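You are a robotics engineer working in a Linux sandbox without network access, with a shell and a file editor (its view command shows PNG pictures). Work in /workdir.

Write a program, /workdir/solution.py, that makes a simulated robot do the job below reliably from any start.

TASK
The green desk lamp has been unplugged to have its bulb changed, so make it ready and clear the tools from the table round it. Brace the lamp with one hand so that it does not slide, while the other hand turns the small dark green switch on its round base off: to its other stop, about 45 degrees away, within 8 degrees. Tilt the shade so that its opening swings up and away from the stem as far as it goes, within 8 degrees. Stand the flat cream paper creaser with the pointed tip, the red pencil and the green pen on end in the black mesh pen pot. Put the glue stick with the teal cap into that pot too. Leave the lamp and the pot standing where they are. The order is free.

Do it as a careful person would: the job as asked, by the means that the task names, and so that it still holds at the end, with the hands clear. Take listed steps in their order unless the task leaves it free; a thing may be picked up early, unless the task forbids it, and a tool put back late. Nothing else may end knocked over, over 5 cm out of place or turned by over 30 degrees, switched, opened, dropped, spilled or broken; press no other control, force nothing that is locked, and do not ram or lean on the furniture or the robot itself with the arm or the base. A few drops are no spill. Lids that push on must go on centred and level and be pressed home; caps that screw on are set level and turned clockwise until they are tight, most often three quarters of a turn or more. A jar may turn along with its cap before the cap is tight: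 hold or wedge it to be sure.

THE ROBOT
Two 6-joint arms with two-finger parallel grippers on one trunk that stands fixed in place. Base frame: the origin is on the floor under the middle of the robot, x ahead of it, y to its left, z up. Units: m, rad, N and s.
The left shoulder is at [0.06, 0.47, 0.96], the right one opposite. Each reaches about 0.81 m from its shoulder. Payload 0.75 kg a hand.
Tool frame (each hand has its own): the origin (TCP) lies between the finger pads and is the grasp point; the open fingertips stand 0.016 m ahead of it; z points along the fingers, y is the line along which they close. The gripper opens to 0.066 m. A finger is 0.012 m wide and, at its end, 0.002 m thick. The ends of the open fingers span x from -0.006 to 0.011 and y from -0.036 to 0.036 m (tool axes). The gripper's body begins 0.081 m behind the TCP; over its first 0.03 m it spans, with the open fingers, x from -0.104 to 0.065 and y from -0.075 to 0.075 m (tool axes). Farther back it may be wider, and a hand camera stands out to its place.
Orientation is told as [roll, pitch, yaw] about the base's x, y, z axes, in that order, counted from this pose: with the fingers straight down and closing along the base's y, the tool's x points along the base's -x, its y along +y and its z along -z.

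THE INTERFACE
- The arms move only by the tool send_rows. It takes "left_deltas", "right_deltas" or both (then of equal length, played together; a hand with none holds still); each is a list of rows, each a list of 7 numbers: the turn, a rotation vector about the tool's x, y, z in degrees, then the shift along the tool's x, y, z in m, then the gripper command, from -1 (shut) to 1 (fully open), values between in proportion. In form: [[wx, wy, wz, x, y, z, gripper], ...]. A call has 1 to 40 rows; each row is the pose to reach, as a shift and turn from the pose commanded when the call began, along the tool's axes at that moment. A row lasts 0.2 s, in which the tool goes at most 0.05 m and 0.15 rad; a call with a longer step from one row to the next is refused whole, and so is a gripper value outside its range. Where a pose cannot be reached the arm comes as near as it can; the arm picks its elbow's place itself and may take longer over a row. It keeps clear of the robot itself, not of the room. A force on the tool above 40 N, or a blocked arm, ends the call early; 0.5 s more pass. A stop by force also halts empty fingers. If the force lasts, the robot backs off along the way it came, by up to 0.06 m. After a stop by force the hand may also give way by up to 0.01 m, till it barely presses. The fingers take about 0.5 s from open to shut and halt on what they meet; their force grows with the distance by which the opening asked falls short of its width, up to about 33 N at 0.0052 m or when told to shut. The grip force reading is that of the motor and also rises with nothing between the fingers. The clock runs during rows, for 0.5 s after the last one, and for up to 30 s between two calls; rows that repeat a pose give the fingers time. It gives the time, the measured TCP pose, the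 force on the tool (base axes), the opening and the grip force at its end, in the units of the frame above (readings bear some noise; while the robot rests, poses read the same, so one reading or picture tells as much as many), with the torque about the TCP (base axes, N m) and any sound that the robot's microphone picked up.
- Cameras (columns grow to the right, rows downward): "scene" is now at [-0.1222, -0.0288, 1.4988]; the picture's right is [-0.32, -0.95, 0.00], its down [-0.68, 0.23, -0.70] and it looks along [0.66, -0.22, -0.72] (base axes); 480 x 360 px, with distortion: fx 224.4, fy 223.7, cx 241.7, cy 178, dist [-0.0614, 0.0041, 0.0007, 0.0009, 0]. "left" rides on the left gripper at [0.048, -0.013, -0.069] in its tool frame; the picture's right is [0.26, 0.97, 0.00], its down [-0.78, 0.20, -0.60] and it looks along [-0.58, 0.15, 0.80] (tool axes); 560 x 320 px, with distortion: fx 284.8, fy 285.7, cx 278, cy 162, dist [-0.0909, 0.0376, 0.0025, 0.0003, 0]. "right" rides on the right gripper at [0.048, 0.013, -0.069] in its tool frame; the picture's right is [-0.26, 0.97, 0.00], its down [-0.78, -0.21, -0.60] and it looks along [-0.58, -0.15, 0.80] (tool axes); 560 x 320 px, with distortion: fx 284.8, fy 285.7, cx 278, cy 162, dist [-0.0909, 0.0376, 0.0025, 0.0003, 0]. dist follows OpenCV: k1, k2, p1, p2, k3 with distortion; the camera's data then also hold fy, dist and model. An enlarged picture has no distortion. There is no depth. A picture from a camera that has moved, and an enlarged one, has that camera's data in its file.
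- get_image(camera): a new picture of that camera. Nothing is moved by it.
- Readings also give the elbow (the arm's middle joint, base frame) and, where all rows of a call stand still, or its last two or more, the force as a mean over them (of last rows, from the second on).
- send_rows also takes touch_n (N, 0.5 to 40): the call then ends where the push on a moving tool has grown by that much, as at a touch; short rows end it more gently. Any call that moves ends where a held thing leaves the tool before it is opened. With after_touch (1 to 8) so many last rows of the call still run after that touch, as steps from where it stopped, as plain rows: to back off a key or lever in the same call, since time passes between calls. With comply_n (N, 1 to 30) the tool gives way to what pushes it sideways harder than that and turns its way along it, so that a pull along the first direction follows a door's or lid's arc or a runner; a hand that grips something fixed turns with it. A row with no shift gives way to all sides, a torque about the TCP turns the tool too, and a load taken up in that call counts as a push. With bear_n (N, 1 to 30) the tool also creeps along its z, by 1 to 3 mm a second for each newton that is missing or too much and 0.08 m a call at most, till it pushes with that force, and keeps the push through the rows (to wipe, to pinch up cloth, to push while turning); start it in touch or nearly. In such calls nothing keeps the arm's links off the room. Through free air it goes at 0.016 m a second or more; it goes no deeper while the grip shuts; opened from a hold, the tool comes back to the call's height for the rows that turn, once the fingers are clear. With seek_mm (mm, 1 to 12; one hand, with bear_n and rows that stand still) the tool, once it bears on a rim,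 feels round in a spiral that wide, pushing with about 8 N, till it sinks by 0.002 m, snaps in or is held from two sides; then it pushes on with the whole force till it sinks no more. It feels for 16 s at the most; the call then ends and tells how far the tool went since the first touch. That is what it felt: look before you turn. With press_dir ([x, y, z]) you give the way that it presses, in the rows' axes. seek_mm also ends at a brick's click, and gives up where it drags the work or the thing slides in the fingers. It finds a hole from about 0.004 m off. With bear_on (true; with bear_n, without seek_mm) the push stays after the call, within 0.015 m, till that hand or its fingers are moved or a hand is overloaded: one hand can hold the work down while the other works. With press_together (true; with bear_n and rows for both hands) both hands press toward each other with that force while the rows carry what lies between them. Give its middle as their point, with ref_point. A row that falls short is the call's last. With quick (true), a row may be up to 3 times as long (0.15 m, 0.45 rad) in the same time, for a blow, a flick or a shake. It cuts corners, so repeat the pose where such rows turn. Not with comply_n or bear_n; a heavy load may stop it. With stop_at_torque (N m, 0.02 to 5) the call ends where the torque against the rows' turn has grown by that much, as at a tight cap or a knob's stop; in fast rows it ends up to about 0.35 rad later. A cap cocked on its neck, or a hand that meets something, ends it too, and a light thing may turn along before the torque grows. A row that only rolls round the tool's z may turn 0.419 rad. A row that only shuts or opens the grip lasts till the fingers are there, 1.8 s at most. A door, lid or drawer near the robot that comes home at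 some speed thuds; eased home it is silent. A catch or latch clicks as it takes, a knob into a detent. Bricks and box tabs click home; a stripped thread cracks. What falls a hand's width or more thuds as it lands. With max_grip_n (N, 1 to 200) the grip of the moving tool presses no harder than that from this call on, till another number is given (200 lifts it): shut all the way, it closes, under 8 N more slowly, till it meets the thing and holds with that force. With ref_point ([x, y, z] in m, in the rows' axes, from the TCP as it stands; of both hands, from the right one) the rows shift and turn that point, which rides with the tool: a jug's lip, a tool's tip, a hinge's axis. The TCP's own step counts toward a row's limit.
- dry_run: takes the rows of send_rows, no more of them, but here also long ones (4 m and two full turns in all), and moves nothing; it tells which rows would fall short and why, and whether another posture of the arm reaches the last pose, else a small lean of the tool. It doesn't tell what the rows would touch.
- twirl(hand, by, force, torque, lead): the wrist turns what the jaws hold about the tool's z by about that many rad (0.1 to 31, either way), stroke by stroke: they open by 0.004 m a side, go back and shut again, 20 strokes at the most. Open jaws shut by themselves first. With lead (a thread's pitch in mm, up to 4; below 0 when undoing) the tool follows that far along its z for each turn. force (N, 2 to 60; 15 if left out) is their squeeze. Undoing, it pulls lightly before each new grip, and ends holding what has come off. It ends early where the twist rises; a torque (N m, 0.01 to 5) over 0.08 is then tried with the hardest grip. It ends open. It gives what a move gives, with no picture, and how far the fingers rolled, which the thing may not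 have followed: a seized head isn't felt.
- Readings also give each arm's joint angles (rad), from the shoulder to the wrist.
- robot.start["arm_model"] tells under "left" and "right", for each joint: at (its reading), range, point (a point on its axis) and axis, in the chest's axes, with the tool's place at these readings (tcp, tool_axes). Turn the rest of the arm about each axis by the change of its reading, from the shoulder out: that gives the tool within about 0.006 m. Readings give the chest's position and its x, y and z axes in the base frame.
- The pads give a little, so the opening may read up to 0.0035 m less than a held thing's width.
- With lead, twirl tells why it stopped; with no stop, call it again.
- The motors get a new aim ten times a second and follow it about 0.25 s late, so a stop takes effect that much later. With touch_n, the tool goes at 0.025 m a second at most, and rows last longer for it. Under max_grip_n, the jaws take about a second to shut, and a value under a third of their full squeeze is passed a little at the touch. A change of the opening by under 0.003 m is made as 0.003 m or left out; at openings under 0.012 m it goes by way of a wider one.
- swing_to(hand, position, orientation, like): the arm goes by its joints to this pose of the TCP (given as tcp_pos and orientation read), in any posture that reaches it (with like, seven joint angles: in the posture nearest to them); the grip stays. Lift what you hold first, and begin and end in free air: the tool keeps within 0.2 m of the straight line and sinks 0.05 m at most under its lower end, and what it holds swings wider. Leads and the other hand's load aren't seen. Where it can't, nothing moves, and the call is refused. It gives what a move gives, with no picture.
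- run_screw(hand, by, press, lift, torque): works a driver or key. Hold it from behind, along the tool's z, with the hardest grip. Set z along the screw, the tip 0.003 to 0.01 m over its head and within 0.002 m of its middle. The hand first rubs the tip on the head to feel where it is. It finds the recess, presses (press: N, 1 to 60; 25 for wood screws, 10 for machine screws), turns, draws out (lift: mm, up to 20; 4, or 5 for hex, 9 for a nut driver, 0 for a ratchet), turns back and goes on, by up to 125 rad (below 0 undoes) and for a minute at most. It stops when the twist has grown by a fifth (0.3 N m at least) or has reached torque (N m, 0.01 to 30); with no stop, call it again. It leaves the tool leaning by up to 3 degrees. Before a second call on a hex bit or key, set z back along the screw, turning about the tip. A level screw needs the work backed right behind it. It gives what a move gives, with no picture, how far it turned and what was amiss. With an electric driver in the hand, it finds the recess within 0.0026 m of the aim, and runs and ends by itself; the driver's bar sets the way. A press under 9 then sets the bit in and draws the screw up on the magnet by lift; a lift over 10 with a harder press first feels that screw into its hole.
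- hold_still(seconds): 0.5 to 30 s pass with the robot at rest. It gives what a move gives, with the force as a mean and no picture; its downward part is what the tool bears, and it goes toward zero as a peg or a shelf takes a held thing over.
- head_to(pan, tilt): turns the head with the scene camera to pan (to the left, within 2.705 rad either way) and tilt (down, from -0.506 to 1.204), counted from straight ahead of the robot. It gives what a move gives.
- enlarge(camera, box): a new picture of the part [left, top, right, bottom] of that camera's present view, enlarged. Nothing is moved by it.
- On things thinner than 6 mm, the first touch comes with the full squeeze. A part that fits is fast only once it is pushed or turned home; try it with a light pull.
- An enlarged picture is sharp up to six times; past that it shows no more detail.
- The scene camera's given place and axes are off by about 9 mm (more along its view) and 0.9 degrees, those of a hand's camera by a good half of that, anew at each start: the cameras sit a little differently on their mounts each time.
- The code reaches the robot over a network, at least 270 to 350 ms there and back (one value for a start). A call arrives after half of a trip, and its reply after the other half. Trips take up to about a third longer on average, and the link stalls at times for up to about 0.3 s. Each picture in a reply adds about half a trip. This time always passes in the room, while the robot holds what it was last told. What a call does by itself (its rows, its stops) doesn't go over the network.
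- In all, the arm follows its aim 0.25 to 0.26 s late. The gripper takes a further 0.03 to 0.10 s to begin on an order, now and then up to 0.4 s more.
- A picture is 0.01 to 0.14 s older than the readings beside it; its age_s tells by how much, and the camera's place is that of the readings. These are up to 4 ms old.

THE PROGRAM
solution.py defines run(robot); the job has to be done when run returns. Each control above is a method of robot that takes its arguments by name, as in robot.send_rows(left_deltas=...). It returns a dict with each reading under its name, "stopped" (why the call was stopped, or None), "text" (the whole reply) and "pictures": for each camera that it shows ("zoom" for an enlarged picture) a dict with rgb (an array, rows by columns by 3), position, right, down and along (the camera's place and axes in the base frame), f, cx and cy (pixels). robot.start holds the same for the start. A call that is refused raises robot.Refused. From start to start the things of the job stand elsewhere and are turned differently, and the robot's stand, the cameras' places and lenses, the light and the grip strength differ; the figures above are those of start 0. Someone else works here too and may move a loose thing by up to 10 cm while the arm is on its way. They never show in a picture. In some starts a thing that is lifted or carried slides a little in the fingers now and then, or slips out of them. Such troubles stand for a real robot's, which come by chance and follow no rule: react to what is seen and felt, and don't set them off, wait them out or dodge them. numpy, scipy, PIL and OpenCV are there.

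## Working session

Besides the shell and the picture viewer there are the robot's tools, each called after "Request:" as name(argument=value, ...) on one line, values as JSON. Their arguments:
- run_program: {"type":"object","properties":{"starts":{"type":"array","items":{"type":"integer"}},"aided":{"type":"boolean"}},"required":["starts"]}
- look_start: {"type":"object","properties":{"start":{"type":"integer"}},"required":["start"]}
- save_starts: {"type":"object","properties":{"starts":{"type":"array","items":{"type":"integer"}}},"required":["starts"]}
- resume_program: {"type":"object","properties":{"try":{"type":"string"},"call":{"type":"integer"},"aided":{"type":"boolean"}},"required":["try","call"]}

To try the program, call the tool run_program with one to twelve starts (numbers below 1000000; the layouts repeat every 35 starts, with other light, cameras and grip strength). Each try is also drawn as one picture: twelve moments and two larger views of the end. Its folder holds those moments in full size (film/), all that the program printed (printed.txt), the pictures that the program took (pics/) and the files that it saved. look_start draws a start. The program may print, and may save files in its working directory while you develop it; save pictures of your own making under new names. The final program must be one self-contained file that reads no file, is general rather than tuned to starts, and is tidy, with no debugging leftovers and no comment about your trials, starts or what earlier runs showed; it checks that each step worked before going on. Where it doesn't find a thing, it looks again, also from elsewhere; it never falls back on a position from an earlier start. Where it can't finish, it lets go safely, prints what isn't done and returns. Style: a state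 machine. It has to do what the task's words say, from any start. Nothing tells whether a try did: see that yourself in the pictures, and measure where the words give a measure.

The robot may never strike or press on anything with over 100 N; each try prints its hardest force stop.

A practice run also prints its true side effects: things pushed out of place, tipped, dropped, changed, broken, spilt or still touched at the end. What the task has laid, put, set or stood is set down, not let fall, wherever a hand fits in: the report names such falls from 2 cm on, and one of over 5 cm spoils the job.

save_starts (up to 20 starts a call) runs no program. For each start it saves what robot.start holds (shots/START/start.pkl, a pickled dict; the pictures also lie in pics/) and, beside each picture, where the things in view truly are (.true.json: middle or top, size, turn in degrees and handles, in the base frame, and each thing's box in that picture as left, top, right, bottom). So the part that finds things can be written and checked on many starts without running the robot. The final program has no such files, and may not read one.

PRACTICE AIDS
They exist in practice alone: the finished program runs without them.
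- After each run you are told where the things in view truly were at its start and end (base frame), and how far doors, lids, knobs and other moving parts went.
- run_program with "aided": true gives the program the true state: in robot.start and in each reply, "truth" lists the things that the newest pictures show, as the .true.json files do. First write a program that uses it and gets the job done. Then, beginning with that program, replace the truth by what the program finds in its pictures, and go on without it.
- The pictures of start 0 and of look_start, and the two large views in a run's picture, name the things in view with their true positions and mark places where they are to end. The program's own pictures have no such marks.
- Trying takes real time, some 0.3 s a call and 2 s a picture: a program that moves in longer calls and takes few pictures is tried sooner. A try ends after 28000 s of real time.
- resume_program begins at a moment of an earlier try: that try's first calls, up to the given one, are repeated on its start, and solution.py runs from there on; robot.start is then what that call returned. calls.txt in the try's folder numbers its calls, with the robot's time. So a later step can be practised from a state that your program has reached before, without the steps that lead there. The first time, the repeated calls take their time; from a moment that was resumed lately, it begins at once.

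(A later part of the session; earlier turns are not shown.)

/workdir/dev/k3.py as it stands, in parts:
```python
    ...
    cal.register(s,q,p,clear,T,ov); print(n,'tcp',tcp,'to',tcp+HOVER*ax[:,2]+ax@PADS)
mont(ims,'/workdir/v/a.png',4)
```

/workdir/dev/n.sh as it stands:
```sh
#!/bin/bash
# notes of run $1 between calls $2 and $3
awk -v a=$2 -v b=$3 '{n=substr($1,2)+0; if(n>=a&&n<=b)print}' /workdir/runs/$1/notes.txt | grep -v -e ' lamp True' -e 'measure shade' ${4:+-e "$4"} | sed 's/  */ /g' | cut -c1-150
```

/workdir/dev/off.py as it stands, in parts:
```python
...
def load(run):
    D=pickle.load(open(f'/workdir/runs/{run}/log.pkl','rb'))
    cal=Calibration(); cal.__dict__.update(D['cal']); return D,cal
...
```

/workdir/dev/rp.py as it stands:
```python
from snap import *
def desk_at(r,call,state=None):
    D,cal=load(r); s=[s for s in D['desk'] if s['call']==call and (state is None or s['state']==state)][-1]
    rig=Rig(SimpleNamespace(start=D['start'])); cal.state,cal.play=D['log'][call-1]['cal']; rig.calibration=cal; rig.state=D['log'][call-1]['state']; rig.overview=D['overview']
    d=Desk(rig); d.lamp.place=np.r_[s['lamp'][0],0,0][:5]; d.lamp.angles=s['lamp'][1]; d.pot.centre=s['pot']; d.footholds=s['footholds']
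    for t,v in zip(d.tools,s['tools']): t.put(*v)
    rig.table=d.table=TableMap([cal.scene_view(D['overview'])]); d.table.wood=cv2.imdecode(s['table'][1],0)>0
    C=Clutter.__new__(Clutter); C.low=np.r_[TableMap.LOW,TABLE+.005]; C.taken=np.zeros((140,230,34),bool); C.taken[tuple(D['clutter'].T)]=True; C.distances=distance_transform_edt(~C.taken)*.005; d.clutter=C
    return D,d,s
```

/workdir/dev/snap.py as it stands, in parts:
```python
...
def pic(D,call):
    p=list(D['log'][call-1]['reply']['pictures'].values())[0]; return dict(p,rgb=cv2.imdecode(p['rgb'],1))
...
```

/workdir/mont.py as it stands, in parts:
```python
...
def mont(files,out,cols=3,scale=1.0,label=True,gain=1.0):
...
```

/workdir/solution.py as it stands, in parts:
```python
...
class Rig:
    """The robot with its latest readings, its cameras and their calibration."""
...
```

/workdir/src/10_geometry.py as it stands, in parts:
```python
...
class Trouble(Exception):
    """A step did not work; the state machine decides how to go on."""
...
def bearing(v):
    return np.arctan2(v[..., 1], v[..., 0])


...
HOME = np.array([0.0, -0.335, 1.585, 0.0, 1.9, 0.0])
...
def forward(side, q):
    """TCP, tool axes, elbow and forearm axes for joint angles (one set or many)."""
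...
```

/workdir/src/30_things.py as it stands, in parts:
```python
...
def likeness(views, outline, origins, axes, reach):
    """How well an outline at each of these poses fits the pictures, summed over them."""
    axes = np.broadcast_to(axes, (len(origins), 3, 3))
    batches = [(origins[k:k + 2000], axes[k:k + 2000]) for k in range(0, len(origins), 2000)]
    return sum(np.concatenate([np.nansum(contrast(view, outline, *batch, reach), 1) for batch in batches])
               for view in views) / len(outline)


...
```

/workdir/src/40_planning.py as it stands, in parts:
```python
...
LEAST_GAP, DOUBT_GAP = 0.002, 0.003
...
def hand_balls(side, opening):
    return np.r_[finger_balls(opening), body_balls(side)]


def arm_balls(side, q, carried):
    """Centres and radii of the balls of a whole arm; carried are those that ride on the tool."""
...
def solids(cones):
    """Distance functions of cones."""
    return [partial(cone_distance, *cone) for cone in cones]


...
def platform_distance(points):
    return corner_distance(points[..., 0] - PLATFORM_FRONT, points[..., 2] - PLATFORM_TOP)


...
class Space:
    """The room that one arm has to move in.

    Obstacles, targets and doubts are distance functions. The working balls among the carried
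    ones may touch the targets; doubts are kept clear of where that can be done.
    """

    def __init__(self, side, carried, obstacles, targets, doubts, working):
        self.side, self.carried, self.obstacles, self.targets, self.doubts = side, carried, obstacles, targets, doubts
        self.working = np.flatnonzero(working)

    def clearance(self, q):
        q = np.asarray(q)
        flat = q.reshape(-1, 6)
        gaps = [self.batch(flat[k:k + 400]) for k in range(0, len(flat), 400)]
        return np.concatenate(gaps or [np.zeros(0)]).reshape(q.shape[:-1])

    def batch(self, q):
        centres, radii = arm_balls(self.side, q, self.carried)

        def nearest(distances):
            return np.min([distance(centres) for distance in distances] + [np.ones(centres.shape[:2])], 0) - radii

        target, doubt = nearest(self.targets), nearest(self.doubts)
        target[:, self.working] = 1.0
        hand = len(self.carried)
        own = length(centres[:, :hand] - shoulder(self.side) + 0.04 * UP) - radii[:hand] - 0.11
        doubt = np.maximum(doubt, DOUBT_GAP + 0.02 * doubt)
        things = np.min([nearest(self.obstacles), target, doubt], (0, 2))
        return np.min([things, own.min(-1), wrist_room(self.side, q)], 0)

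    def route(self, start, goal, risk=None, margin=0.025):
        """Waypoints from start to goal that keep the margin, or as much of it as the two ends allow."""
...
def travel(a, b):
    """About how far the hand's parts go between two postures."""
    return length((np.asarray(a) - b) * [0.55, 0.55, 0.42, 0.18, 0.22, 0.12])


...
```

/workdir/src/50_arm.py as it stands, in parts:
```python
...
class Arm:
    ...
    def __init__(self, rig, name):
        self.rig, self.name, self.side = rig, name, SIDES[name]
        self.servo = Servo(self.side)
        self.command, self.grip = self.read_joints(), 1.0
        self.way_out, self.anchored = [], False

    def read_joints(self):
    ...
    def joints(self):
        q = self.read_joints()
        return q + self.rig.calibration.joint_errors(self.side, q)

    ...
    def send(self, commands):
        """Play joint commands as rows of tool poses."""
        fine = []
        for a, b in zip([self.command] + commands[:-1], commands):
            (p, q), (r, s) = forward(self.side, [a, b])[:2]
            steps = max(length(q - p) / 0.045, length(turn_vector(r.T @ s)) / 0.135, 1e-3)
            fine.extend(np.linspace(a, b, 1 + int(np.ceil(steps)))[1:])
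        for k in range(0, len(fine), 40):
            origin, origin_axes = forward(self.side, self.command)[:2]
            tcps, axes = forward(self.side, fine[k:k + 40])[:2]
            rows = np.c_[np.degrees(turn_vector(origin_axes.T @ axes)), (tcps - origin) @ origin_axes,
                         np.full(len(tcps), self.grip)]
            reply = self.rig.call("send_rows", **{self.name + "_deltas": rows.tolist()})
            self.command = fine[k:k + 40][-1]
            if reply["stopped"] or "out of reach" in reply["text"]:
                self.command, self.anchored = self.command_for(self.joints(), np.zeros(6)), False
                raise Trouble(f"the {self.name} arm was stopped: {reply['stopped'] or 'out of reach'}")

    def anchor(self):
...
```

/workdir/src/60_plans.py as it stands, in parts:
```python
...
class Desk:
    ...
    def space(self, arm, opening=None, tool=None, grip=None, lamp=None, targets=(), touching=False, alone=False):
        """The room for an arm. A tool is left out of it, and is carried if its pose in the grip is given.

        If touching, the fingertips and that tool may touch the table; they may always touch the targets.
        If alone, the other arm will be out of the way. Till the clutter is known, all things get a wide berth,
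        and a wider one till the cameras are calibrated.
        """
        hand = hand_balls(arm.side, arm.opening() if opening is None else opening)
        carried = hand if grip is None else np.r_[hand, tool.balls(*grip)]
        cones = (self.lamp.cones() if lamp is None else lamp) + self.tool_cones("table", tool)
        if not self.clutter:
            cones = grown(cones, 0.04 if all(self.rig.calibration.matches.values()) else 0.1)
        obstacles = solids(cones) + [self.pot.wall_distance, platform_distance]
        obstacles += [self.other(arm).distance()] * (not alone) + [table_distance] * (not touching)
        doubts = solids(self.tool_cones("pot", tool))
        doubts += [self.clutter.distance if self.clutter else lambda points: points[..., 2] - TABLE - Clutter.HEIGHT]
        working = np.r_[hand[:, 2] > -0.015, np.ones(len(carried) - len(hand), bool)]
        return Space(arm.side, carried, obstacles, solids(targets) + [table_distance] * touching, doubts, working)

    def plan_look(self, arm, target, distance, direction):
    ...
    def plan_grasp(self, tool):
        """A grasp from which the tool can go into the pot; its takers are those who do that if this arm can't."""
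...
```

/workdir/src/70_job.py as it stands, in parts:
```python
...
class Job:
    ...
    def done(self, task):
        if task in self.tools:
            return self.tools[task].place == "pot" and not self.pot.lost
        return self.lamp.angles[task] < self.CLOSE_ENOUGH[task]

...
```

```bash
cd /workdir && python3 - <<'E'
def sub(f,a,b):
    s=open(f).read(); assert s.count(a)==1,(f,a,s.count(a)); open(f,'w').write(s.replace(a,b))
sub('src/40_planning.py','''    Obstacles, targets and doubts are distance functions. The working balls among the carried
    ones may touch the targets; doubts are kept clear of where that can be done.
    """

    def __init__(self, side, carried, obstacles, targets, doubts, working):
        self.side, self.carried, self.obstacles, self.targets, self.doubts = side, carried, obstacles, targets, doubts
        self.working = np.flatnonzero(working)
''','''    Obstacles, targets and doubts are distance functions. The working balls among the carried
    ones may touch the targets. Doubts, and the postures at which the arm has been stopped,
    are kept clear of where that can be done.
    """

    def __init__(self, side, carried, obstacles, targets, doubts, stops, working):
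        self.side, self.carried, self.obstacles, self.targets, self.doubts = side, carried, obstacles, targets, doubts
        self.stops, self.working = stops, np.flatnonzero(working)
''')
sub('src/40_planning.py','''        doubt = np.maximum(doubt, DOUBT_GAP + 0.02 * doubt)
''','''        for stop in self.stops:
            doubt = np.minimum(doubt, travel(q, stop)[:, None] - 0.03)
        doubt = np.maximum(doubt, DOUBT_GAP + 0.02 * doubt)
''')
sub('src/50_arm.py','''        self.way_out, self.anchored = [], False
''','''        self.way_out, self.stops, self.anchored = [], [], False
''')
sub('src/50_arm.py','''                raise Trouble(f"the {self.name} arm was stopped: {reply['stopped'] or 'out of reach'}")
''','''                reason = reply["stopped"] or "out of reach"
                if "held thing" not in reason:
                    self.stops.append(self.joints())
                raise Trouble(f"the {self.name} arm was stopped: {reason}")
''')
sub('src/60_plans.py','''        return Space(arm.side, carried, obstacles, solids(targets) + [table_distance] * touching, doubts, working)
''','''        targets = solids(targets) + [table_distance] * touching
        return Space(arm.side, carried, obstacles, targets, doubts, arm.stops, working)
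''')
E
grep -n "Space(" src/*.py; cd dev && cat > k8.py <<'E'
from rp import *
def att(a,q):
    z=forward(a.side,q)[1][:,2]; return f"{a.name[0]} az{np.degrees(bearing(z)):.0f} t{np.degrees(np.arccos(np.clip(-z[2],-1,1))):.0f}"
for r in sys.argv[1:]:
    D,cal=load(r); s=[s for s in D['desk'] if s['state']=='reach' and s['task']=='pen'][0]
    D,d,s=desk_at(r,s['call'],'reach'); pen=d.tools[1]; print(r,pen.centre)
    for k in range(4):
        t=time.time(); g=d.plan_grasp(pen); a=g.arm
        c,rad=arm_balls(a.side,g.q,hand_balls(a.side,g.opening))
        print(' ',att(a,g.q[2]),'merit %.2f'%g.merit,'relay'*bool(g.takers),'hold',(1000*g.grip[0]).round(),'platform gap %.1f'%(1000*(platform_distance(c)-rad).min()),'%.0fs'%(time.time()-t))
        stop=g.q[2]+.3*(g.q[1]-g.q[2]); a.stops.append(stop)
        sp=d.space(a,g.opening); print('     way home from the stop',len(sp.route(stop,HOME)),'from the hover',len(sp.route(g.q[0],HOME)))
E
ls ../runs | grep -E "start(30|135|170)$"; python3 k8.py 022_start135 $(ls ../runs | grep -E "start170$")
```

```text
src/60_plans.py:96:        return Space(arm.side, carried, obstacles, targets, doubts, arm.stops, working)
007_start30
022_start135
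023_start170
022_start135 [0.267 0.112 0.755]
  l az54 t0 merit 5.06  hold [52.  0. 11.] platform gap 14.3 2s
     way home from the stop 3 from the hover 2
  l az81 t15 merit 4.49  hold [40.  0. 22.] platform gap 9.0 2s
     way home from the stop 3 from the hover 3
  r az81 t15 merit 4.45  hold [-43.   0.  25.] platform gap 9.5 2s
     way home from the stop 3 from the hover 5
  l az81 t15 merit 4.37  hold [-43.   0.  25.] platform gap 9.5 3s
     way home from the stop 2 from the hover 2Traceback (most recent call last):
  File "/workdir/dev/k8.py", line 5, in <module>
    D,cal=load(r); s=[s for s in D['desk'] if s['state']=='reach' and s['task']=='pen'][0]
          ~~~~^^^
  File "/workdir/dev/off.py", line 6, in load
    D=pickle.load(open(f'/workdir/runs/{run}/log.pkl','rb'))
                  ~~~~^^^^^^^^^^^^^^^^^^^^^^^^^^^^^^^^^^^^^
FileNotFoundError: [Errno 2] No such file or directory: '/workdir/runs/023_start170/log.pkl'
```

```bash
cd /workdir && cat src/*.py dev/rec.py > solution.py && cat >> solution.py <<'E'

FAKED, ARMED = set(), [0]
_call2 = Rig.call
def _fake(self, control, **kw):
    r = _call2(self, control, **kw)
    if control == 'send_rows' and ARMED[0]:
        ARMED[0] -= 1
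        if not ARMED[0]: r = dict(r, text=r['text'] + ' out of reach')
    return r
Rig.call = _fake
def _arm(name, tasks, n):
    f = getattr(Job, name)
    def g(self):
        if self.task in tasks and (name, self.task) not in FAKED: FAKED.add((name, self.task)); ARMED[0] = n
        return f(self)
    g.__name__ = name; setattr(Job, name, g)
_arm('take', ('pen', 'glue stick'), 1); _arm('enter', ('pencil',), 1); _arm('push', ('switch',), 3)
E
```

```text
(no output)
```

Request:
run_program(starts=[275,271], aided=true)

```text
start 275: the program ran to its end; ended at 882 s after 312 calls; force stops 0; side effects: none; picture: runs/033_start275/film.png
truly, at the start (base frame, m): green desk lamp middle [0.468, -0.084, 0.939], turned 149.0 degrees; lamp switch middle [0.536, -0.104, 0.79], turned to 45.0 degrees (shut 0.0, open 45.0); lamp shade middle [0.47, -0.041, 1.063], turned to 0.1 degrees (shut -35.0, open 20.0); bone folder middle [0.3, -0.319, 0.752], turned -107.0 degrees; pen pot middle [0.38, 0.184, 0.799], turned -121.0 degrees; pencil middle [0.318, 0.311, 0.754], turned -179.0 degrees; pen middle [0.267, 0.111, 0.755], turned 81.0 degrees; glue stick middle [0.307, 0.002, 0.798], turned 50.0 degrees
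truly, at the end (base frame, m): green desk lamp middle [0.464, -0.084, 0.939], turned 149.0 degrees; lamp switch middle [0.542, -0.101, 0.782], turned to -0.0 degrees (shut 0.0, open 45.0); lamp shade middle [0.482, -0.017, 1.095], turned to -34.7 degrees (shut -35.0, open 20.0); bone folder middle [0.388, 0.212, 0.837], turned 41.0 degrees; pen pot middle [0.38, 0.184, 0.799], turned -121.0 degrees; pencil middle [0.397, 0.202, 0.837], turned 100.0 degrees; pen middle [0.388, 0.177, 0.813], turned 74.0 degrees; glue stick middle [0.365, 0.177, 0.802], turned 4.0 degrees
truly, parts that move: lamp switch turns from 0 (shut) to 45 (open) degrees: 45 at the start, 0 to 45 on the way, -0 at the end; lamp shade turns from -35 (shut) to 20 (open) degrees: 0.1 at the start, -35 to 0.9 on the way, -34.7 at the end; glue gun switch slides from 0 (shut) to 7 (open) mm: 0 at the start, 0 to 0 on the way, 0 at the end; glue gun trigger slides from 0 (shut) to 12 (open) mm: -0 at the start, -0 to -0 on the way, -0 at the end
Setback in take: the left arm was stopped: out of reach.
Setback in push: the right arm was stopped: out of reach.
Setback in take: the left arm was stopped: out of reach.
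Setback in reach: the pencil is not where it was.
Setback in enter: the left arm was stopped: out of reach.
The job is done.

start 271: the program ran to its end; ended at 1120 s after 387 calls; force stops 0; side effects: pen pot tipped; pen pot was pushed out of place; picture: runs/033_start271/film.png
truly, at the start (base frame, m): green desk lamp middle [0.567, -0.13, 0.939], turned 16.0 degrees; lamp switch middle [0.506, -0.166, 0.79], turned to 45.0 degrees (shut 0.0, open 45.0); lamp shade middle [0.597, -0.161, 1.063], turned to 0.1 degrees (shut -35.0, open 20.0); bone folder middle [0.505, -0.337, 0.752], turned 18.0 degrees; pen pot middle [0.531, 0.043, 0.799], turned -18.0 degrees; pencil middle [0.388, 0.251, 0.754], turned 98.0 degrees; pen middle [0.373, -0.06, 0.755], turned -35.0 degrees; glue stick middle [0.375, -0.175, 0.798], turned 180.0 degrees
truly, at the end (base frame, m): green desk lamp middle [0.567, -0.129, 0.939], turned 17.0 degrees; lamp shade middle [0.605, -0.187, 1.095], turned to -34.7 degrees (shut -35.0, open 20.0); bone folder middle [0.53, 0.132, 0.764], turned -95.0 degrees; pen pot middle [0.54, 0.09, 0.789], turned 0.0 degrees; pencil middle [0.466, 0.132, 0.761], turned -160.0 degrees; pen middle [0.537, 0.121, 0.759], turned -101.0 degrees; glue stick middle [0.551, 0.099, 0.768], turned -5.0 degrees
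truly, parts that move: lamp switch turns from 0 (shut) to 45 (open) degrees: 45 at the start, 0 to 45 on the way, -0 at the end; lamp shade turns from -35 (shut) to 20 (open) degrees: 0.1 at the start, -35 to 0.7 on the way, -34.7 at the end; glue gun switch slides from 0 (shut) to 7 (open) mm: 0 at the start, 0 to 0 on the way, 0 at the end; glue gun trigger slides from 0 (shut) to 12 (open) mm: -0 at the start, -0 to -0 on the way, -0 at the end
Setback in take: the right arm was stopped: out of reach.
Setback in push: the right arm was stopped: out of reach.
Setback in take: the right arm was stopped: out of reach.
Setback in take: the left arm was stopped: stopped in row 6 (left hand): the held thing left the tool; the commanded pose is now the measured one.
Setback in enter: the left arm was stopped: out of reach.
Setback in aim: the pot is not to be seen.
Setback in aim: the pot is not to be seen.
Setback in review: the pot is not to be seen.
Setback in review: the pot is not to be seen.
Setback in review: the pot is not to be seen.
Not done: the glue stick is not in the pot; the pen is not in the pot; the paper creaser is not in the pot; the pencil is not in the pot.
```

```bash
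cd /workdir && cp dev/final_031.py solution.py && for r in runs/033_*; do echo == $r; grep -E " grasp | push [lr]| insert [lr]|!!" $r/notes.txt | sed 's/  */ /g' | cut -c1-110; done
```

```text
== runs/033_start271
#44 grasp r az-152 t0 0.49 relay [4,0,44]
#49 !! the right arm was stopped: out of reach
#56 grasp r az-149 t0 0.49 relay [4,0,44]
#80 grasp l az-58 t30 2.67 [21,0,39]
#91 insert l az-15 t31 1.17 [9,-16,9] [0. 0.159 0.987]
#113 push r az-30 t60 2.15 [0. 0.] brace l az-60 t90 0.83 [558,-118,985]
#126 !! the right arm was stopped: out of reach
#137 push r az-15 t60 2.07 [0. 0.] brace l az-60 t90 0.82 [558,-118,984]
#168 push r az15 t90 -0.07 [-0.03 0. ] brace l az-60 t90 3.54 [559,-125,934]
#202 grasp r az-37 t15 5.25 [50,0,25]
#207 !! the right arm was stopped: out of reach
#214 grasp l az-37 t15 5.25 [-43,0,25]
#223 !! the left arm was stopped: stopped in row 6 (left hand): the held thing left the tool; the commanded po
#229 grasp l az-35 t15 5.30 [50,0,25]
#240 insert l az-17 t69 2.64 [-16,9,9] [0.138 0.08 0.987]
#264 grasp r az13 t0 4.22 [-56,0,14]
#274 insert r az75 t81 1.31 [-16,-9,9] [0. 0.159 0.987]
#296 grasp l az-83 t30 3.41 [52,0,43]
#308 insert l az-63 t52 1.42 [0,25,9] [ 0.138 -0.08 0.987]
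#313 !! the left arm was stopped: out of reach
#314 insert l az-13 t51 1.25 [0,25,9] [ 0.138 -0.08 0.987]
#317 !! the pot is not to be seen
#318 insert l az-14 t63 1.57 [0,25,9] [ 0.138 -0.08 0.987]
#321 !! the pot is not to be seen
#351 !! the pot is not to be seen
#369 !! the pot is not to be seen
#387 !! the pot is not to be seen
== runs/033_start275
#45 grasp l az102 t0 3.84 [4,0,44]
#51 !! the left arm was stopped: out of reach
#59 grasp l az118 t0 3.84 [4,0,44]
#69 insert l az-150 t9 2.04 [-16,-9,9] [0.138 0.08 0.987]
#90 push r az60 t30 1.96 [0. 0.] brace l az-36 t70 2.20 [466,-84,835]
#103 !! the right arm was stopped: out of reach
#114 push r az75 t60 1.69 [0. 0.] brace l az-36 t70 2.20 [467,-85,835]
#148 push l az-15 t105 1.20 [0.015 0. ] brace r az72 t90 4.60 [454,-99,977]
#181 grasp l az88 t0 5.08 [52,0,11]
#186 !! the left arm was stopped: out of reach
#193 grasp l az-99 t15 4.54 [50,0,0]
#206 insert l az-105 t96 2.04 [13,22,9] [ 0. -0.159 0.987]
#227 grasp r az-155 t0 3.29 [46,0,14]
#240 insert r az75 t84 0.51 [-9,16,9] [0.138 0.08 0.987]
#263 grasp l az144 t0 3.12 [-54,0,12]
#267 !! the pencil is not where it was
#272 grasp l az3 t30 3.03 [-31,0,35]
#284 insert l az57 t52 1.71 [22,-13,9] [0. 0.159 0.987]
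#288 !! the left arm was stopped: out of reach
#289 insert l az73 t51 1.60 [22,-13,9] [0. 0.159 0.987]
```

```bash
cd /workdir && bash dev/n.sh 033_start271 305 318; cd dev && cat > k9.py <<'E'
from rp import *
r='033_start271'
D,cal=load(r)
print([(s['call'],s['state']) for s in D['desk'] if 305<s['call']<322])
ims=[]
for n in range(308,322):
    e=D['log'][n-1]
    if 'pictures' in e['reply'] and e['reply']['pictures']:
        im=pic(D,n)['rgb'][...,::-1].copy(); im=cv2.resize(im,(480,int(480*im.shape[0]/im.shape[1]))); cv2.putText(im,f'#{n}',(3,16),0,.6,(0,255,255),1); ims.append(im)
mont(ims,'/workdir/v/a.png',4)
E
python3 k9.py
```

```text
#305 l open 0.00 0.01
#305 lift [0,0,60]
#306 l [382,314,828] miss [0,0,0] F6 n9
#307 look 1 True [0,0,1]
#308 grip pencil c0.96 s1.18 [391,248,816] [-0.12 0.99 -0.01] [0,0,-2,-1,0,-1,-2,0] T[392,251,814] y97 t25
#308 == aim pencil t902 cpu153 mb389
#308 insert l az-63 t52 1.42 [0,25,9] [ 0.138 -0.08 0.987]
#310 l [564,52,1028] miss [2,2,-1] F7 n5
#311 look 1 False [0,0,0]
#312 grip pencil c0.85 s1.24 [561,46,961] [ 0.13 -0.08 0.99] [0,0,-2,-1,0,-2,-1,-2] T[564,52,957] y-30 t82
#312 pot True [530,36,750] [0.271 1. ] T[531,43,799] y-18 t0
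#312 == enter pencil t917 cpu157 mb389
#313 !! the left arm was stopped: out of reach
#313 == recover pencil t922 cpu157 mb389
#314 == aim pencil t923 cpu157 mb389
#314 insert l az-13 t51 1.25 [0,25,9] [ 0.138 -0.08 0.987]
#315 l [557,42,1027] miss [-1,-1,-2] F4 n5
#316 look 1 False [0,0,0]
#317 grip pencil c0.86 s0.85 [547,47,962] [ 0.35 -0.13 0.93] [0,0,-2,12,0,0,0,0] T[552,54,959] y-23 t73
#317 pot False [530,36,750] [-0.011 1. ] T[540,90,789] y0 t91
#317 !! the pot is not to be seen
#317 == recover pencil t930 cpu160 mb389
#318 == aim pencil t935 cpu160 mb389
#318 insert l az-14 t63 1.57 [0,25,9] [ 0.138 -0.08 0.987]
[(308, 'aim'), (312, 'enter'), (313, 'recover'), (314, 'aim'), (317, 'recover'), (318, 'aim'), (321, 'recover')]
```

View /workdir/v/a.png

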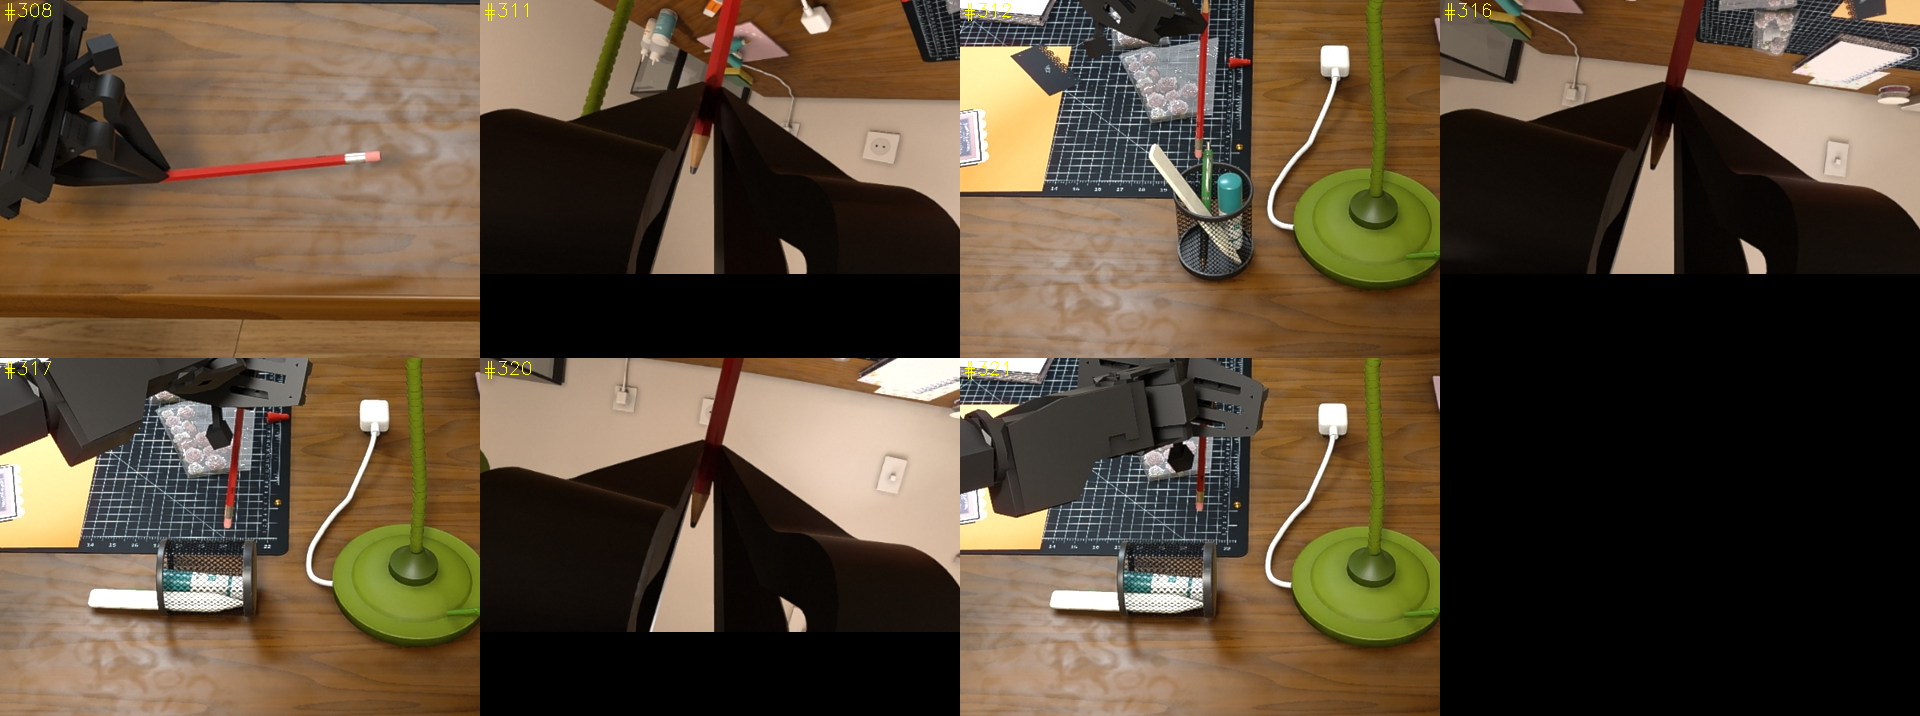

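```bash
cd /workdir && md5sum solution.py dev/final_031.py && cat src/*.py > /tmp/cur.py && diff /tmp/cur.py dev/final_031.py; wc -l src/*.py solution.py; ls; ls dev | head -100
```

```text
89c343d011511ec5b559f365d5ff3051  solution.py
89c343d011511ec5b559f365d5ff3051  dev/final_031.py
1077,1078c1077
<     ones may touch the targets. Doubts, and the postures at which the arm has been stopped,
<     are kept clear of where that can be done.
---
>     ones may touch the targets; doubts are kept clear of where that can be done.
1081c1080
<     def __init__(self, side, carried, obstacles, targets, doubts, stops, working):
---
>     def __init__(self, side, carried, obstacles, targets, doubts, working):
1083c1082
<         self.stops, self.working = stops, np.flatnonzero(working)
---
>         self.working = np.flatnonzero(working)
1101,1102d1099
<         for stop in self.stops:
<             doubt = np.minimum(doubt, travel(q, stop)[:, None] - 0.03)
1236c1233
<         self.way_out, self.stops, self.anchored = [], [], False
---
>         self.way_out, self.anchored = [], False
1302,1305c1299
<                 reason = reply["stopped"] or "out of reach"
<                 if "held thing" not in reason:
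<                     self.stops.append(self.joints())
<                 raise Trouble(f"the {self.name} arm was stopped: {reason}")
---
>                 raise Trouble(f"the {self.name} arm was stopped: {reply['stopped'] or 'out of reach'}")
1508,1509c1502
<         targets = solids(targets) + [table_distance] * touching
<         return Space(arm.side, carried, obstacles, targets, doubts, arm.stops, working)
---
>         return Space(arm.side, carried, obstacles, solids(targets) + [table_distance] * touching, doubts, working)
   147 src/10_geometry.py
   351 src/20_views.py
   491 src/30_things.py
   202 src/40_planning.py
   222 src/50_arm.py
   338 src/60_plans.py
   409 src/70_job.py
  2153 solution.py
  4313 total
__pycache__
dev
final_018.py
mont.py
pics
runs
shots
solution.py
src
start0
truth.py
v
ba.py
c1.py
c2.py
c3.py
c4.pkl
c4.py
c5.py
c6.pkl
c6.py
c7.py
c8.pkl
c8.py
c9.py
common.py
d1.py
d2.py
e1.py
e2.py
e3.py
e4.py
e5.py
e6.py
e7.py
ed.py
ed1.py
f1.py
fake.py
final_023.py
final_026.py
final_031.py
g.py
g1.pkl
g1.py
g2.py
g3.py
i1.pkl
i1.py
i2.py
i2_0.pkl
i2_1.pkl
i3.pkl
i3.py
i4.py
i5.py
j1.py
j2.py
j3.py
j4.py
j5.py
k1.py
k2.py
k3.py
k4.py
k5.pkl
k5.py
k6.py
k7.py
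k8.py
k9.py
l1.py
l2.py
lampmoves.py
lampviews.pkl
lay.py
lib0.py
m1.py
n.sh
o0.txt
o1.txt
off.py
p1.py
p2.py
p3.py
p4.py
p5.py
pot1.pkl
pot1.py
pot2.py
pot3.pkl
pot3.py
pot4.pkl
pot4.py
pot5.py
pot6.py
q1.py
q2.py
q3.py
rec.py
recal.pkl
reg.py
reg2.py
rp.py
s1.py
s2.py
s3.py
s4.py
sab.py
setb.py
snap.py
sub.py
```

```bash
cd /workdir && cat src/70_job.py
```

```text
# ---------------------------------------------------------------- the job

class Job:
    """The state machine. Each state is a method that returns the next state, or None at the end."""

    ATTEMPTS = 7
    CLOSE_ENOUGH = {"switch": np.radians(6), "shade": np.radians(4)}

    def __init__(self, robot):
        self.rig = Rig(robot)
        self.desk = Desk(self.rig)
        self.lamp, self.pot, self.arms = self.desk.lamp, self.desk.pot, self.desk.arms
        self.tools = {tool.name: tool for tool in self.desk.tools}
        # The glue stick goes first: it stands near the lamp and is easily knocked over.
        self.attempts = dict.fromkeys(["glue stick", "switch", "shade", "pen", "paper creaser", "pencil"], 0)
        self.task, self.plan, self.grasp = None, None, None
        self.failed, self.setbacks = None, 0

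    def run(self):
        state = self.calibrate
        while state:
            try:
                state = state()
            except Trouble as trouble:
                print(f"Setback in {state.__name__}: {trouble}.")
                self.failed, self.setbacks = state, self.setbacks + 1
                state = self.recover if self.setbacks < 6 else self.give_up if self.setbacks == 6 else self.report

    @property
    def tool(self):
        return self.tools.get(self.task)

    def done(self, task):
        if task in self.tools:
            return self.tools[task].place == "pot" and not self.pot.lost
        return self.lamp.angles[task] < self.CLOSE_ENOUGH[task]

    # Moves and looks that several states use

    def go(self, arm, q):
        """Move through free air."""
        arm.follow(self.desk.space(arm).route(arm.joints(), q), 0.25)

    def carry(self, q):
        arm, grip = self.grasp.arm, self.grasp.grip
        space = self.desk.space(arm, None, self.tool, grip)
        arm.follow(space.route(arm.joints(), q, partial(self.desk.drop_risk, arm, grip)), 0.18)

    def withdraw(self, arm):
        """Let go, and take the hand away from what it worked on and out of the scene camera's view."""
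        if arm.holds():
            arm.set_opening(arm.opening() + GOING)
        arm.back_off()
        if travel(arm.joints(), HOME) > 0.05:
            self.go(arm, HOME)
        if not arm.anchored:
            arm.anchor()

    def look(self, arm, target, distance, direction):
        self.go(arm, self.desk.plan_look(arm, np.array(target), distance, direction).q[0])
        if arm.opening() < MAX_OPENING - 0.01:
            arm.set_opening(MAX_OPENING)
        if not self.rig.calibration.matches[arm.side]:
            self.rig.calibration.fit_fingertips(arm.side, self.rig.picture(arm.name))
        return self.rig.hand_look(arm)

    def look_round(self, find):
        """Look with the hands' cameras from one place after another, till find(views) succeeds."""
        places, distance = ((0.4, 0.35, 0.2), (0.4, 0.08, 0.0), (0.62, 0.15, 0.3)), 0.36 if self.lamp.found else 0.58
        for arm in self.arms:
            found = any(find([self.look(arm, (x, y * arm.side, TABLE), distance, (ahead, -0.4 * arm.side, -1))])
                        for x, y, ahead in places)
            self.withdraw(arm)
            if found:
                return True
        return False

    def pot_close_up(self):
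        return self.rig.close_up([ring(self.pot.centre, 0.14), ring(self.pot.centre + 0.2 * UP, 0.08)])

    def part_close_up(self, part):
        if part == "switch":
            return self.rig.close_up(ring(self.lamp.frame()[0] + 0.02 * UP, 0.11))
        return self.rig.close_up(ring(self.lamp.part_frame("shade")[0] - 0.05 * UP, 0.15))

    def locate(self, tool, table_views, pot_views=()):
        """Decide from the pictures whether a tool is on the table or in the pot. Tells whether it was seen."""
        outside = tool.sight_on_table(table_views)
        plain = min(outside.clarity, outside.seen) > 0.5 and length((outside.centre - self.pot.centre)[:2]) > Pot.RADIUS
        # Glare can wash a tool's colour out, so a faint trace will do where it lay before.
        if not plain and tool.place == "table" and evidence(table_views, tool.outline, tool.centre, tool.axes)[0] > 0.2:
            return True
        inside = None if plain and tool.place == "table" else tool.sight_in_pot(pot_views or table_views, self.pot)
        if plain and (inside is None or outside.clarity > inside.clarity + 0.2):
            tool.put("table", outside.centre, outside.axes)
        elif pot_views and inside.clarity > (0.2 if tool.place == "pot" else 0.3):
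            tool.put("pot", inside.centre, inside.axes)
        else:
            tool.place = None
        return tool.place is not None

    def fresh_table(self):
        self.desk.table = TableMap(self.rig.tiles([0.17, 0.72], [-0.5, 0.0, 0.5]))
        return self.desk.table

    def find_lamp(self, views):
        views = views + [self.part_close_up("shade") if self.lamp.found
                         else self.rig.calibration.scene_view(self.rig.overview)]
        if not self.lamp.find(views) and not self.look_round(lambda more: self.lamp.find(more + views)):
            raise Trouble("the lamp is not to be seen")

    def track_lamp(self, table):
        """Tells whether the base and the shade are both seen about where they were."""
        shade = self.part_close_up("shade")
        return self.lamp.track([table, shade]) and self.lamp.measure("shade", [shade])

    def survey(self, hand_views=(), pot_view=None):
        """Find the lamp, the pot and the tools again, those in the pot only if there is a view into it."""
        table, stood = self.fresh_table(), self.pot.centre
        if not (self.desk.clutter and self.track_lamp(table)):
            self.find_lamp([table, *hand_views])
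            self.lamp.measure("shade", [self.part_close_up("shade")])
        self.pot.lost = not (self.pot.find([table]) or self.pot.find([table], True) or self.look_round(self.pot.find))
        if self.pot.lost:
            raise Trouble("the pot is not to be seen")
        pot_views = [self.pot_close_up(), pot_view] if pot_view else []
        for tool in self.desk.tools:
            if tool.place == "pot" and not pot_view:
                tool.centre = tool.centre + self.pot.centre - stood
            elif not self.locate(tool, [table] + pot_views[1:] * (tool.place != "table"), pot_views) and hand_views:
                self.locate(tool, hand_views)

    def survey_with_pot(self):
        arm = min(self.arms, key=lambda arm: length(shoulder(arm.side) - self.pot.centre))
        self.withdraw(self.desk.other(arm))
        view = self.look(arm, self.pot.centre + 0.08 * UP, 0.27, (0, -0.35 * arm.side, -1))
        self.withdraw(arm)
        self.survey(pot_view=view)

    def sight_lamp(self, arm, low):
        """Look at the lamp from close by, at its base if low. Gives by how much it seems shifted to that hand."""
        before = self.lamp.place.copy()
        hand, scene = self.rig.hand_look(arm), self.part_close_up("switch")
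        if not self.lamp.track([scene]) or length((self.lamp.place - before)[:2]) > 0.012:
            raise Trouble("the lamp has been moved")
        if low:
            self.lamp.track([scene, hand])
        return self.lamp.offset(hand, 0.002 if low else 0.005)

    def sight_grip(self, more_points=np.zeros((0, 3))):
        """See how the tool lies in the fingers now. Gives the scene camera's view."""
        arm, tool = self.grasp.arm, self.tool
        if not arm.holds():
            raise Trouble(f"the {tool.name} is no longer in the fingers")
        hand = self.rig.hand_look(arm).unmasked()
        tcp, axes = arm.pose()
        scene = self.rig.close_up(np.r_[ring(tcp + axes @ self.grasp.grip[0], 0.13), more_points])
        found = tool.sight_in_grip(scene, hand, tcp, axes, self.grasp.grip)
        slid = length(tool.balls(found.centre, found.axes) - tool.balls(*self.held_pose())).max()
        if found.clarity > 0.25 and slid > 0.006:
            self.grasp.grip = relative(tcp, axes, found.centre, found.axes)
        return scene

    def held_pose(self):
        tcp, axes = self.grasp.arm.pose()
        return tcp + axes @ self.grasp.grip[0], axes @ self.grasp.grip[1]

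    def sight_grip_and_pot(self):
        scene = self.sight_grip(ring(self.pot.centre, 0.14))
        if not self.pot.find([scene]) and not self.pot.hidden(scene):
            raise Trouble("the pot is not to be seen")

    def lower(self, tcp):
        """Lower the held tool along the planned way. Gives where its foot is then seen, from the pot's middle."""
        arm = self.grasp.arm
        arm.way_out = [self.plan.tcps[0] - tcp]
        arm.line(tcp, self.plan.axes, 0.06, free=False)
        self.sight_grip_and_pot()
        self.tool.put("hand", *self.held_pose())
        return self.tool.end(-1) - self.pot.centre

    # States: getting ready and choosing

    def calibrate(self):
        """Map the table and match each hand's pictures with it: one from afar, then two from near the lamp."""
        calibration, looks = self.rig.calibration, []
        for arm in self.arms:
            arm.follow([arm.joints(), HOME], free=False)
            arm.anchor()
        self.rig.map_table()
        for near in (False, True):
            self.find_lamp([self.fresh_table()])
            x, y, _ = self.lamp.frame()[0]
            for arm in self.arms:
                side = arm.side
                aims = [((x, y + 0.07 * side), (-0.1, -0.8 * side)), ((x - 0.07, y + 0.05 * side), (0.7, -0.2 * side))]
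                for target, slant in aims if near else [((0.36, 0.32 * side), (0.15, 0))]:
                    view = self.look(arm, (*target, TABLE), 0.3, (*slant, -1))
                    looks.append((view, side, arm.read_joints(), calibration.play[side]))
                self.withdraw(arm)
        if not all(calibration.matches.values()):
            raise Trouble("a hand's pictures don't match the table")
        views = [View(view.picture, *calibration.hand_pose(side, q, play=play), view.clear)
                 for view, side, q, play in looks]
        self.survey(views)
        self.desk.note_surroundings(views)
        return self.choose

    def review(self):
        for arm in self.arms:
            self.withdraw(arm)
        self.survey()
        return self.choose

    def choose(self):
        """Take the next task in order; one that keeps failing lets the others go first."""
        left = [task for task, count in self.attempts.items() if count < self.ATTEMPTS and not self.done(task)]
        if not left:
            return self.report
        self.task, self.setbacks = min(left, key=lambda task: self.attempts[task] // 3), 0
        self.attempts[self.task] += 1
        if self.tool is None:
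            return self.brace
        return self.reach if self.tool.place else self.search

    def search(self):
        tool = self.tool
        self.survey_with_pot()
        if not tool.place and not self.look_round(partial(self.locate, tool)):
            self.attempts[self.task] += 2
            raise Trouble(f"the {tool.name} is not to be seen")
        return self.reach if tool.place == "table" else self.choose

    # States: the lamp

    def brace(self):
        self.plan = self.desk.plan_braced_push(self.task)
        brace, planned = self.plan.brace, self.lamp.frame()[0]
        arm = brace.arm
        arm.set_opening(0.045)
        self.go(arm, brace.q[0])
        shift = self.sight_lamp(arm, low=True) + self.lamp.frame()[0] - planned
        arm.way_out = [-HOVER * brace.axes[:, 2]]
        arm.line(brace.tcps[-1] + shift, brace.axes, settle=True)
        arm.set_opening(0.0)
        if not 0.005 < arm.opening() < 0.018:
            raise Trouble("the fingers missed the stem")
        return self.push

    def push(self):
        push, arm = self.plan.push, self.plan.push.arm
        arm.set_opening(0.0)
        self.go(arm, push.q[0])
        shift = self.sight_lamp(arm, low=self.task == "switch")
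        tcps = self.desk.push_path(self.task, push.axes[None], push.offsets[None], push.overlaps[None], 5)[0][0] + shift
        q = solve_line(arm.side, tcps, push.axes)[0]
        arm.way_out = [-HOVER * push.axes[:, 2]]
        arm.line(tcps[1], push.axes, settle=True)
        arm.way_out.insert(0, 2.5 * PUSHES[self.task][1] * unit(tcps[2] - tcps[-1]))
        arm.press_along(np.r_[q[3:], q[-1:]])
        arm.back_off()
        return self.check_part

    def check_part(self):
        """Measure the part's angle; unless it is seen at its stop, look at it again along its hinge."""
        arm, part = self.plan.push.arm, self.task
        hand = self.rig.hand_look(arm)
        self.withdraw(arm)
        if not (self.lamp.measure(part, [hand, self.part_close_up(part)]) and self.done(part)):
            self.withdraw(self.desk.other(arm))
            pivot, hinge = self.lamp.part_frame(part)[0], self.lamp.hinge(part)
            hand = self.look(arm, pivot, 0.22, np.sign(hinge @ (pivot - shoulder(arm.side))) * hinge - 0.7 * UP)
            self.withdraw(arm)
            self.lamp.measure(part, [hand, self.part_close_up(part)])
        return self.review

    # States: the tools

    def reach(self):
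        tool = self.tool
        self.grasp = self.desk.plan_grasp(tool)
        arm = self.grasp.arm
        arm.set_opening(self.grasp.opening)
        self.go(arm, self.grasp.q[0])
        hand, scene = self.rig.hand_look(arm), self.rig.close_up(ring(tool.centre, 0.13))
        found = tool.sight_nearby([hand, hand, scene])
        if found.clarity < 0.45:
            tool.place = None
            # Together the two views tell whether it stands or lies.
            if tool.stands:
                self.locate(tool, [hand, scene])
            raise Trouble(f"the {tool.name} is not where it was")
        as_planned = length(found.centre - tool.centre) < 0.015
        tool.put("table", found.centre, found.axes)
        if as_planned:
            return self.take
        self.withdraw(arm)
        return self.choose

    def take(self):
        tool, arm = self.tool, self.grasp.arm
        tcp, axes = hand_for(self.grasp.grip, tool.centre, tool.axes)
        arm.way_out = [-HOVER * axes[:, 2]]
        arm.line(tcp - 0.008 * axes[:, 2] + 0.002 * UP, axes, settle=True)
        arm.line(tcp - 0.002 * UP * (tool.thickness < 0.012), axes, 0.03, free=False)
        if arm.force()[2] > 10:
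            arm.line(arm.pose()[0], free=False)
        arm.set_opening(0.0)
        if not tool.thickness - 0.005 < arm.opening() < tool.width + 0.004 or not arm.holds():
            raise Trouble(f"the fingers missed the {tool.name}")
        tool.place, arm.way_out = "hand", self.desk.plan_lift(arm, tool, self.grasp.grip)
        arm.back_off()
        self.sight_grip()
        return self.put_down if self.grasp.takers else self.aim

    def aim(self):
        """Bring the tool over the pot, and keep correcting till both are seen where the plan has them."""
        tool, arm, near = self.tool, self.grasp.arm, None
        for _ in range(5):
            self.plan = best_of(self.desk.gentlest_insert(arm, tool, self.grasp.grip, finely=True, near=near),
                                f"there is no way into the pot with the {tool.name}")
            pot, grip, near = self.pot.centre, self.grasp.grip, self.plan.q[0]
            self.carry(near)
            self.sight_grip_and_pot()
            slid = length(tool.balls(*grip) - tool.balls(*self.grasp.grip)).max()
            if length(self.pot.centre - pot) < 0.008 and slid < 0.008:
                foot = self.plan.axes.T @ (self.plan.feet - self.plan.tcps[3])
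                moved = self.grasp.grip[0] + self.grasp.grip[1] @ grip[1].T @ (foot - grip[0]) - foot
                self.plan.tcps = self.plan.tcps + self.pot.centre - pot - self.plan.axes @ moved
                self.plan.feet = self.plan.feet + self.pot.centre - pot
                return self.enter
        raise Trouble(f"the {tool.name} doesn't stay over the pot")

    def enter(self):
        """Go only just past the rim at first: a foot that has caught on something would lever the pot over."""
        plan = self.plan
        self.grasp.arm.line(plan.tcps[0] - 0.01 * plan.upward, plan.axes, settle=True)
        meant = plan.feet + plan.tcps[1] - plan.tcps[3] - self.pot.centre
        if length((self.lower(plan.tcps[1]) - meant) / [0.01, 0.01, 0.006]) > 1:
            raise Trouble(f"the {self.tool.name} did not pass the pot's mouth freely")
        return self.insert

    def insert(self):
        foot = self.lower(self.plan.tcps[3])
        if length(foot[:2]) > Pot.RADIUS - 0.002 or TABLE + foot[2] > self.plan.feet[2] + 0.018:
            raise Trouble(f"the {self.tool.name} did not go down into the pot")
        return self.release

    def release(self):
        tool, arm, plan = self.tool, self.grasp.arm, self.plan
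        tool.place = "pot"
        arm.way_out = [plan.tcps[5] - plan.tcps[4], 0.04 * UP]
        arm.set_opening(tool.width + GOING)
        arm.back_off()
        return self.check_pot

    def check_pot(self):
        self.survey_with_pot()
        return self.choose

    def put_down(self):
        tool, arm, takers = self.tool, self.grasp.arm, self.grasp.takers
        self.grasp.takers = ()
        plan = best_of(self.desk.plan_put_down(arm, tool, self.grasp.grip, takers),
                       f"there is no room to lay the {tool.name} down")
        self.carry(plan.q[-1])
        self.sight_grip()
        tcp, axes = hand_for(self.grasp.grip, plan.centre, plan.tool_axes)
        arm.line(tcp + 0.015 * UP, axes, settle=True)
        arm.way_out = [0.06 * UP]
        arm.line(tcp, axes, 0.03, free=False)
        tool.put("table", plan.centre, plan.tool_axes)
        arm.way_out = [-HOVER * axes[:, 2]]
        arm.set_opening(tool.width + GOING)
        return self.review

    # States: setbacks and the end

    def recover(self):
        """Set down what is held, come clear of everything and look afresh."""
        self.rig.call("hold_still", seconds=1.0)
        if self.tool and self.tool.place == "hand":
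            if self.grasp.arm.holds():
                self.grasp.arm.back_off()
                lay_down = self.grasp.takers or self.failed == self.put_down or self.setbacks > 2
                return self.put_down if lay_down else self.aim
            self.tool.place = None
        return self.review if self.desk.clutter else self.calibrate

    def give_up(self):
        for arm in self.arms:
            if self.tool and self.tool.place == "hand" and arm is self.grasp.arm:
                tcp, axes = arm.pose()
                lowest = (tcp + self.tool.balls(*self.grasp.grip)[:, :3] @ axes.T)[:, 2].min()
                arm.line(tcp - (lowest - TABLE - self.tool.thickness / 2) * UP, speed=0.04, free=False)
                self.tool.place, arm.way_out = None, [0.08 * UP]
            self.withdraw(arm)
        return self.report

    def report(self):
        undone = [f"the {task} is not {'in the pot' if task in self.tools else 'at its stop'}"
                  for task in self.attempts if not self.done(task)]
        print("Not done: " + "; ".join(undone) + "." if undone else "The job is done.")


def run(robot):
    Job(robot).run()
```

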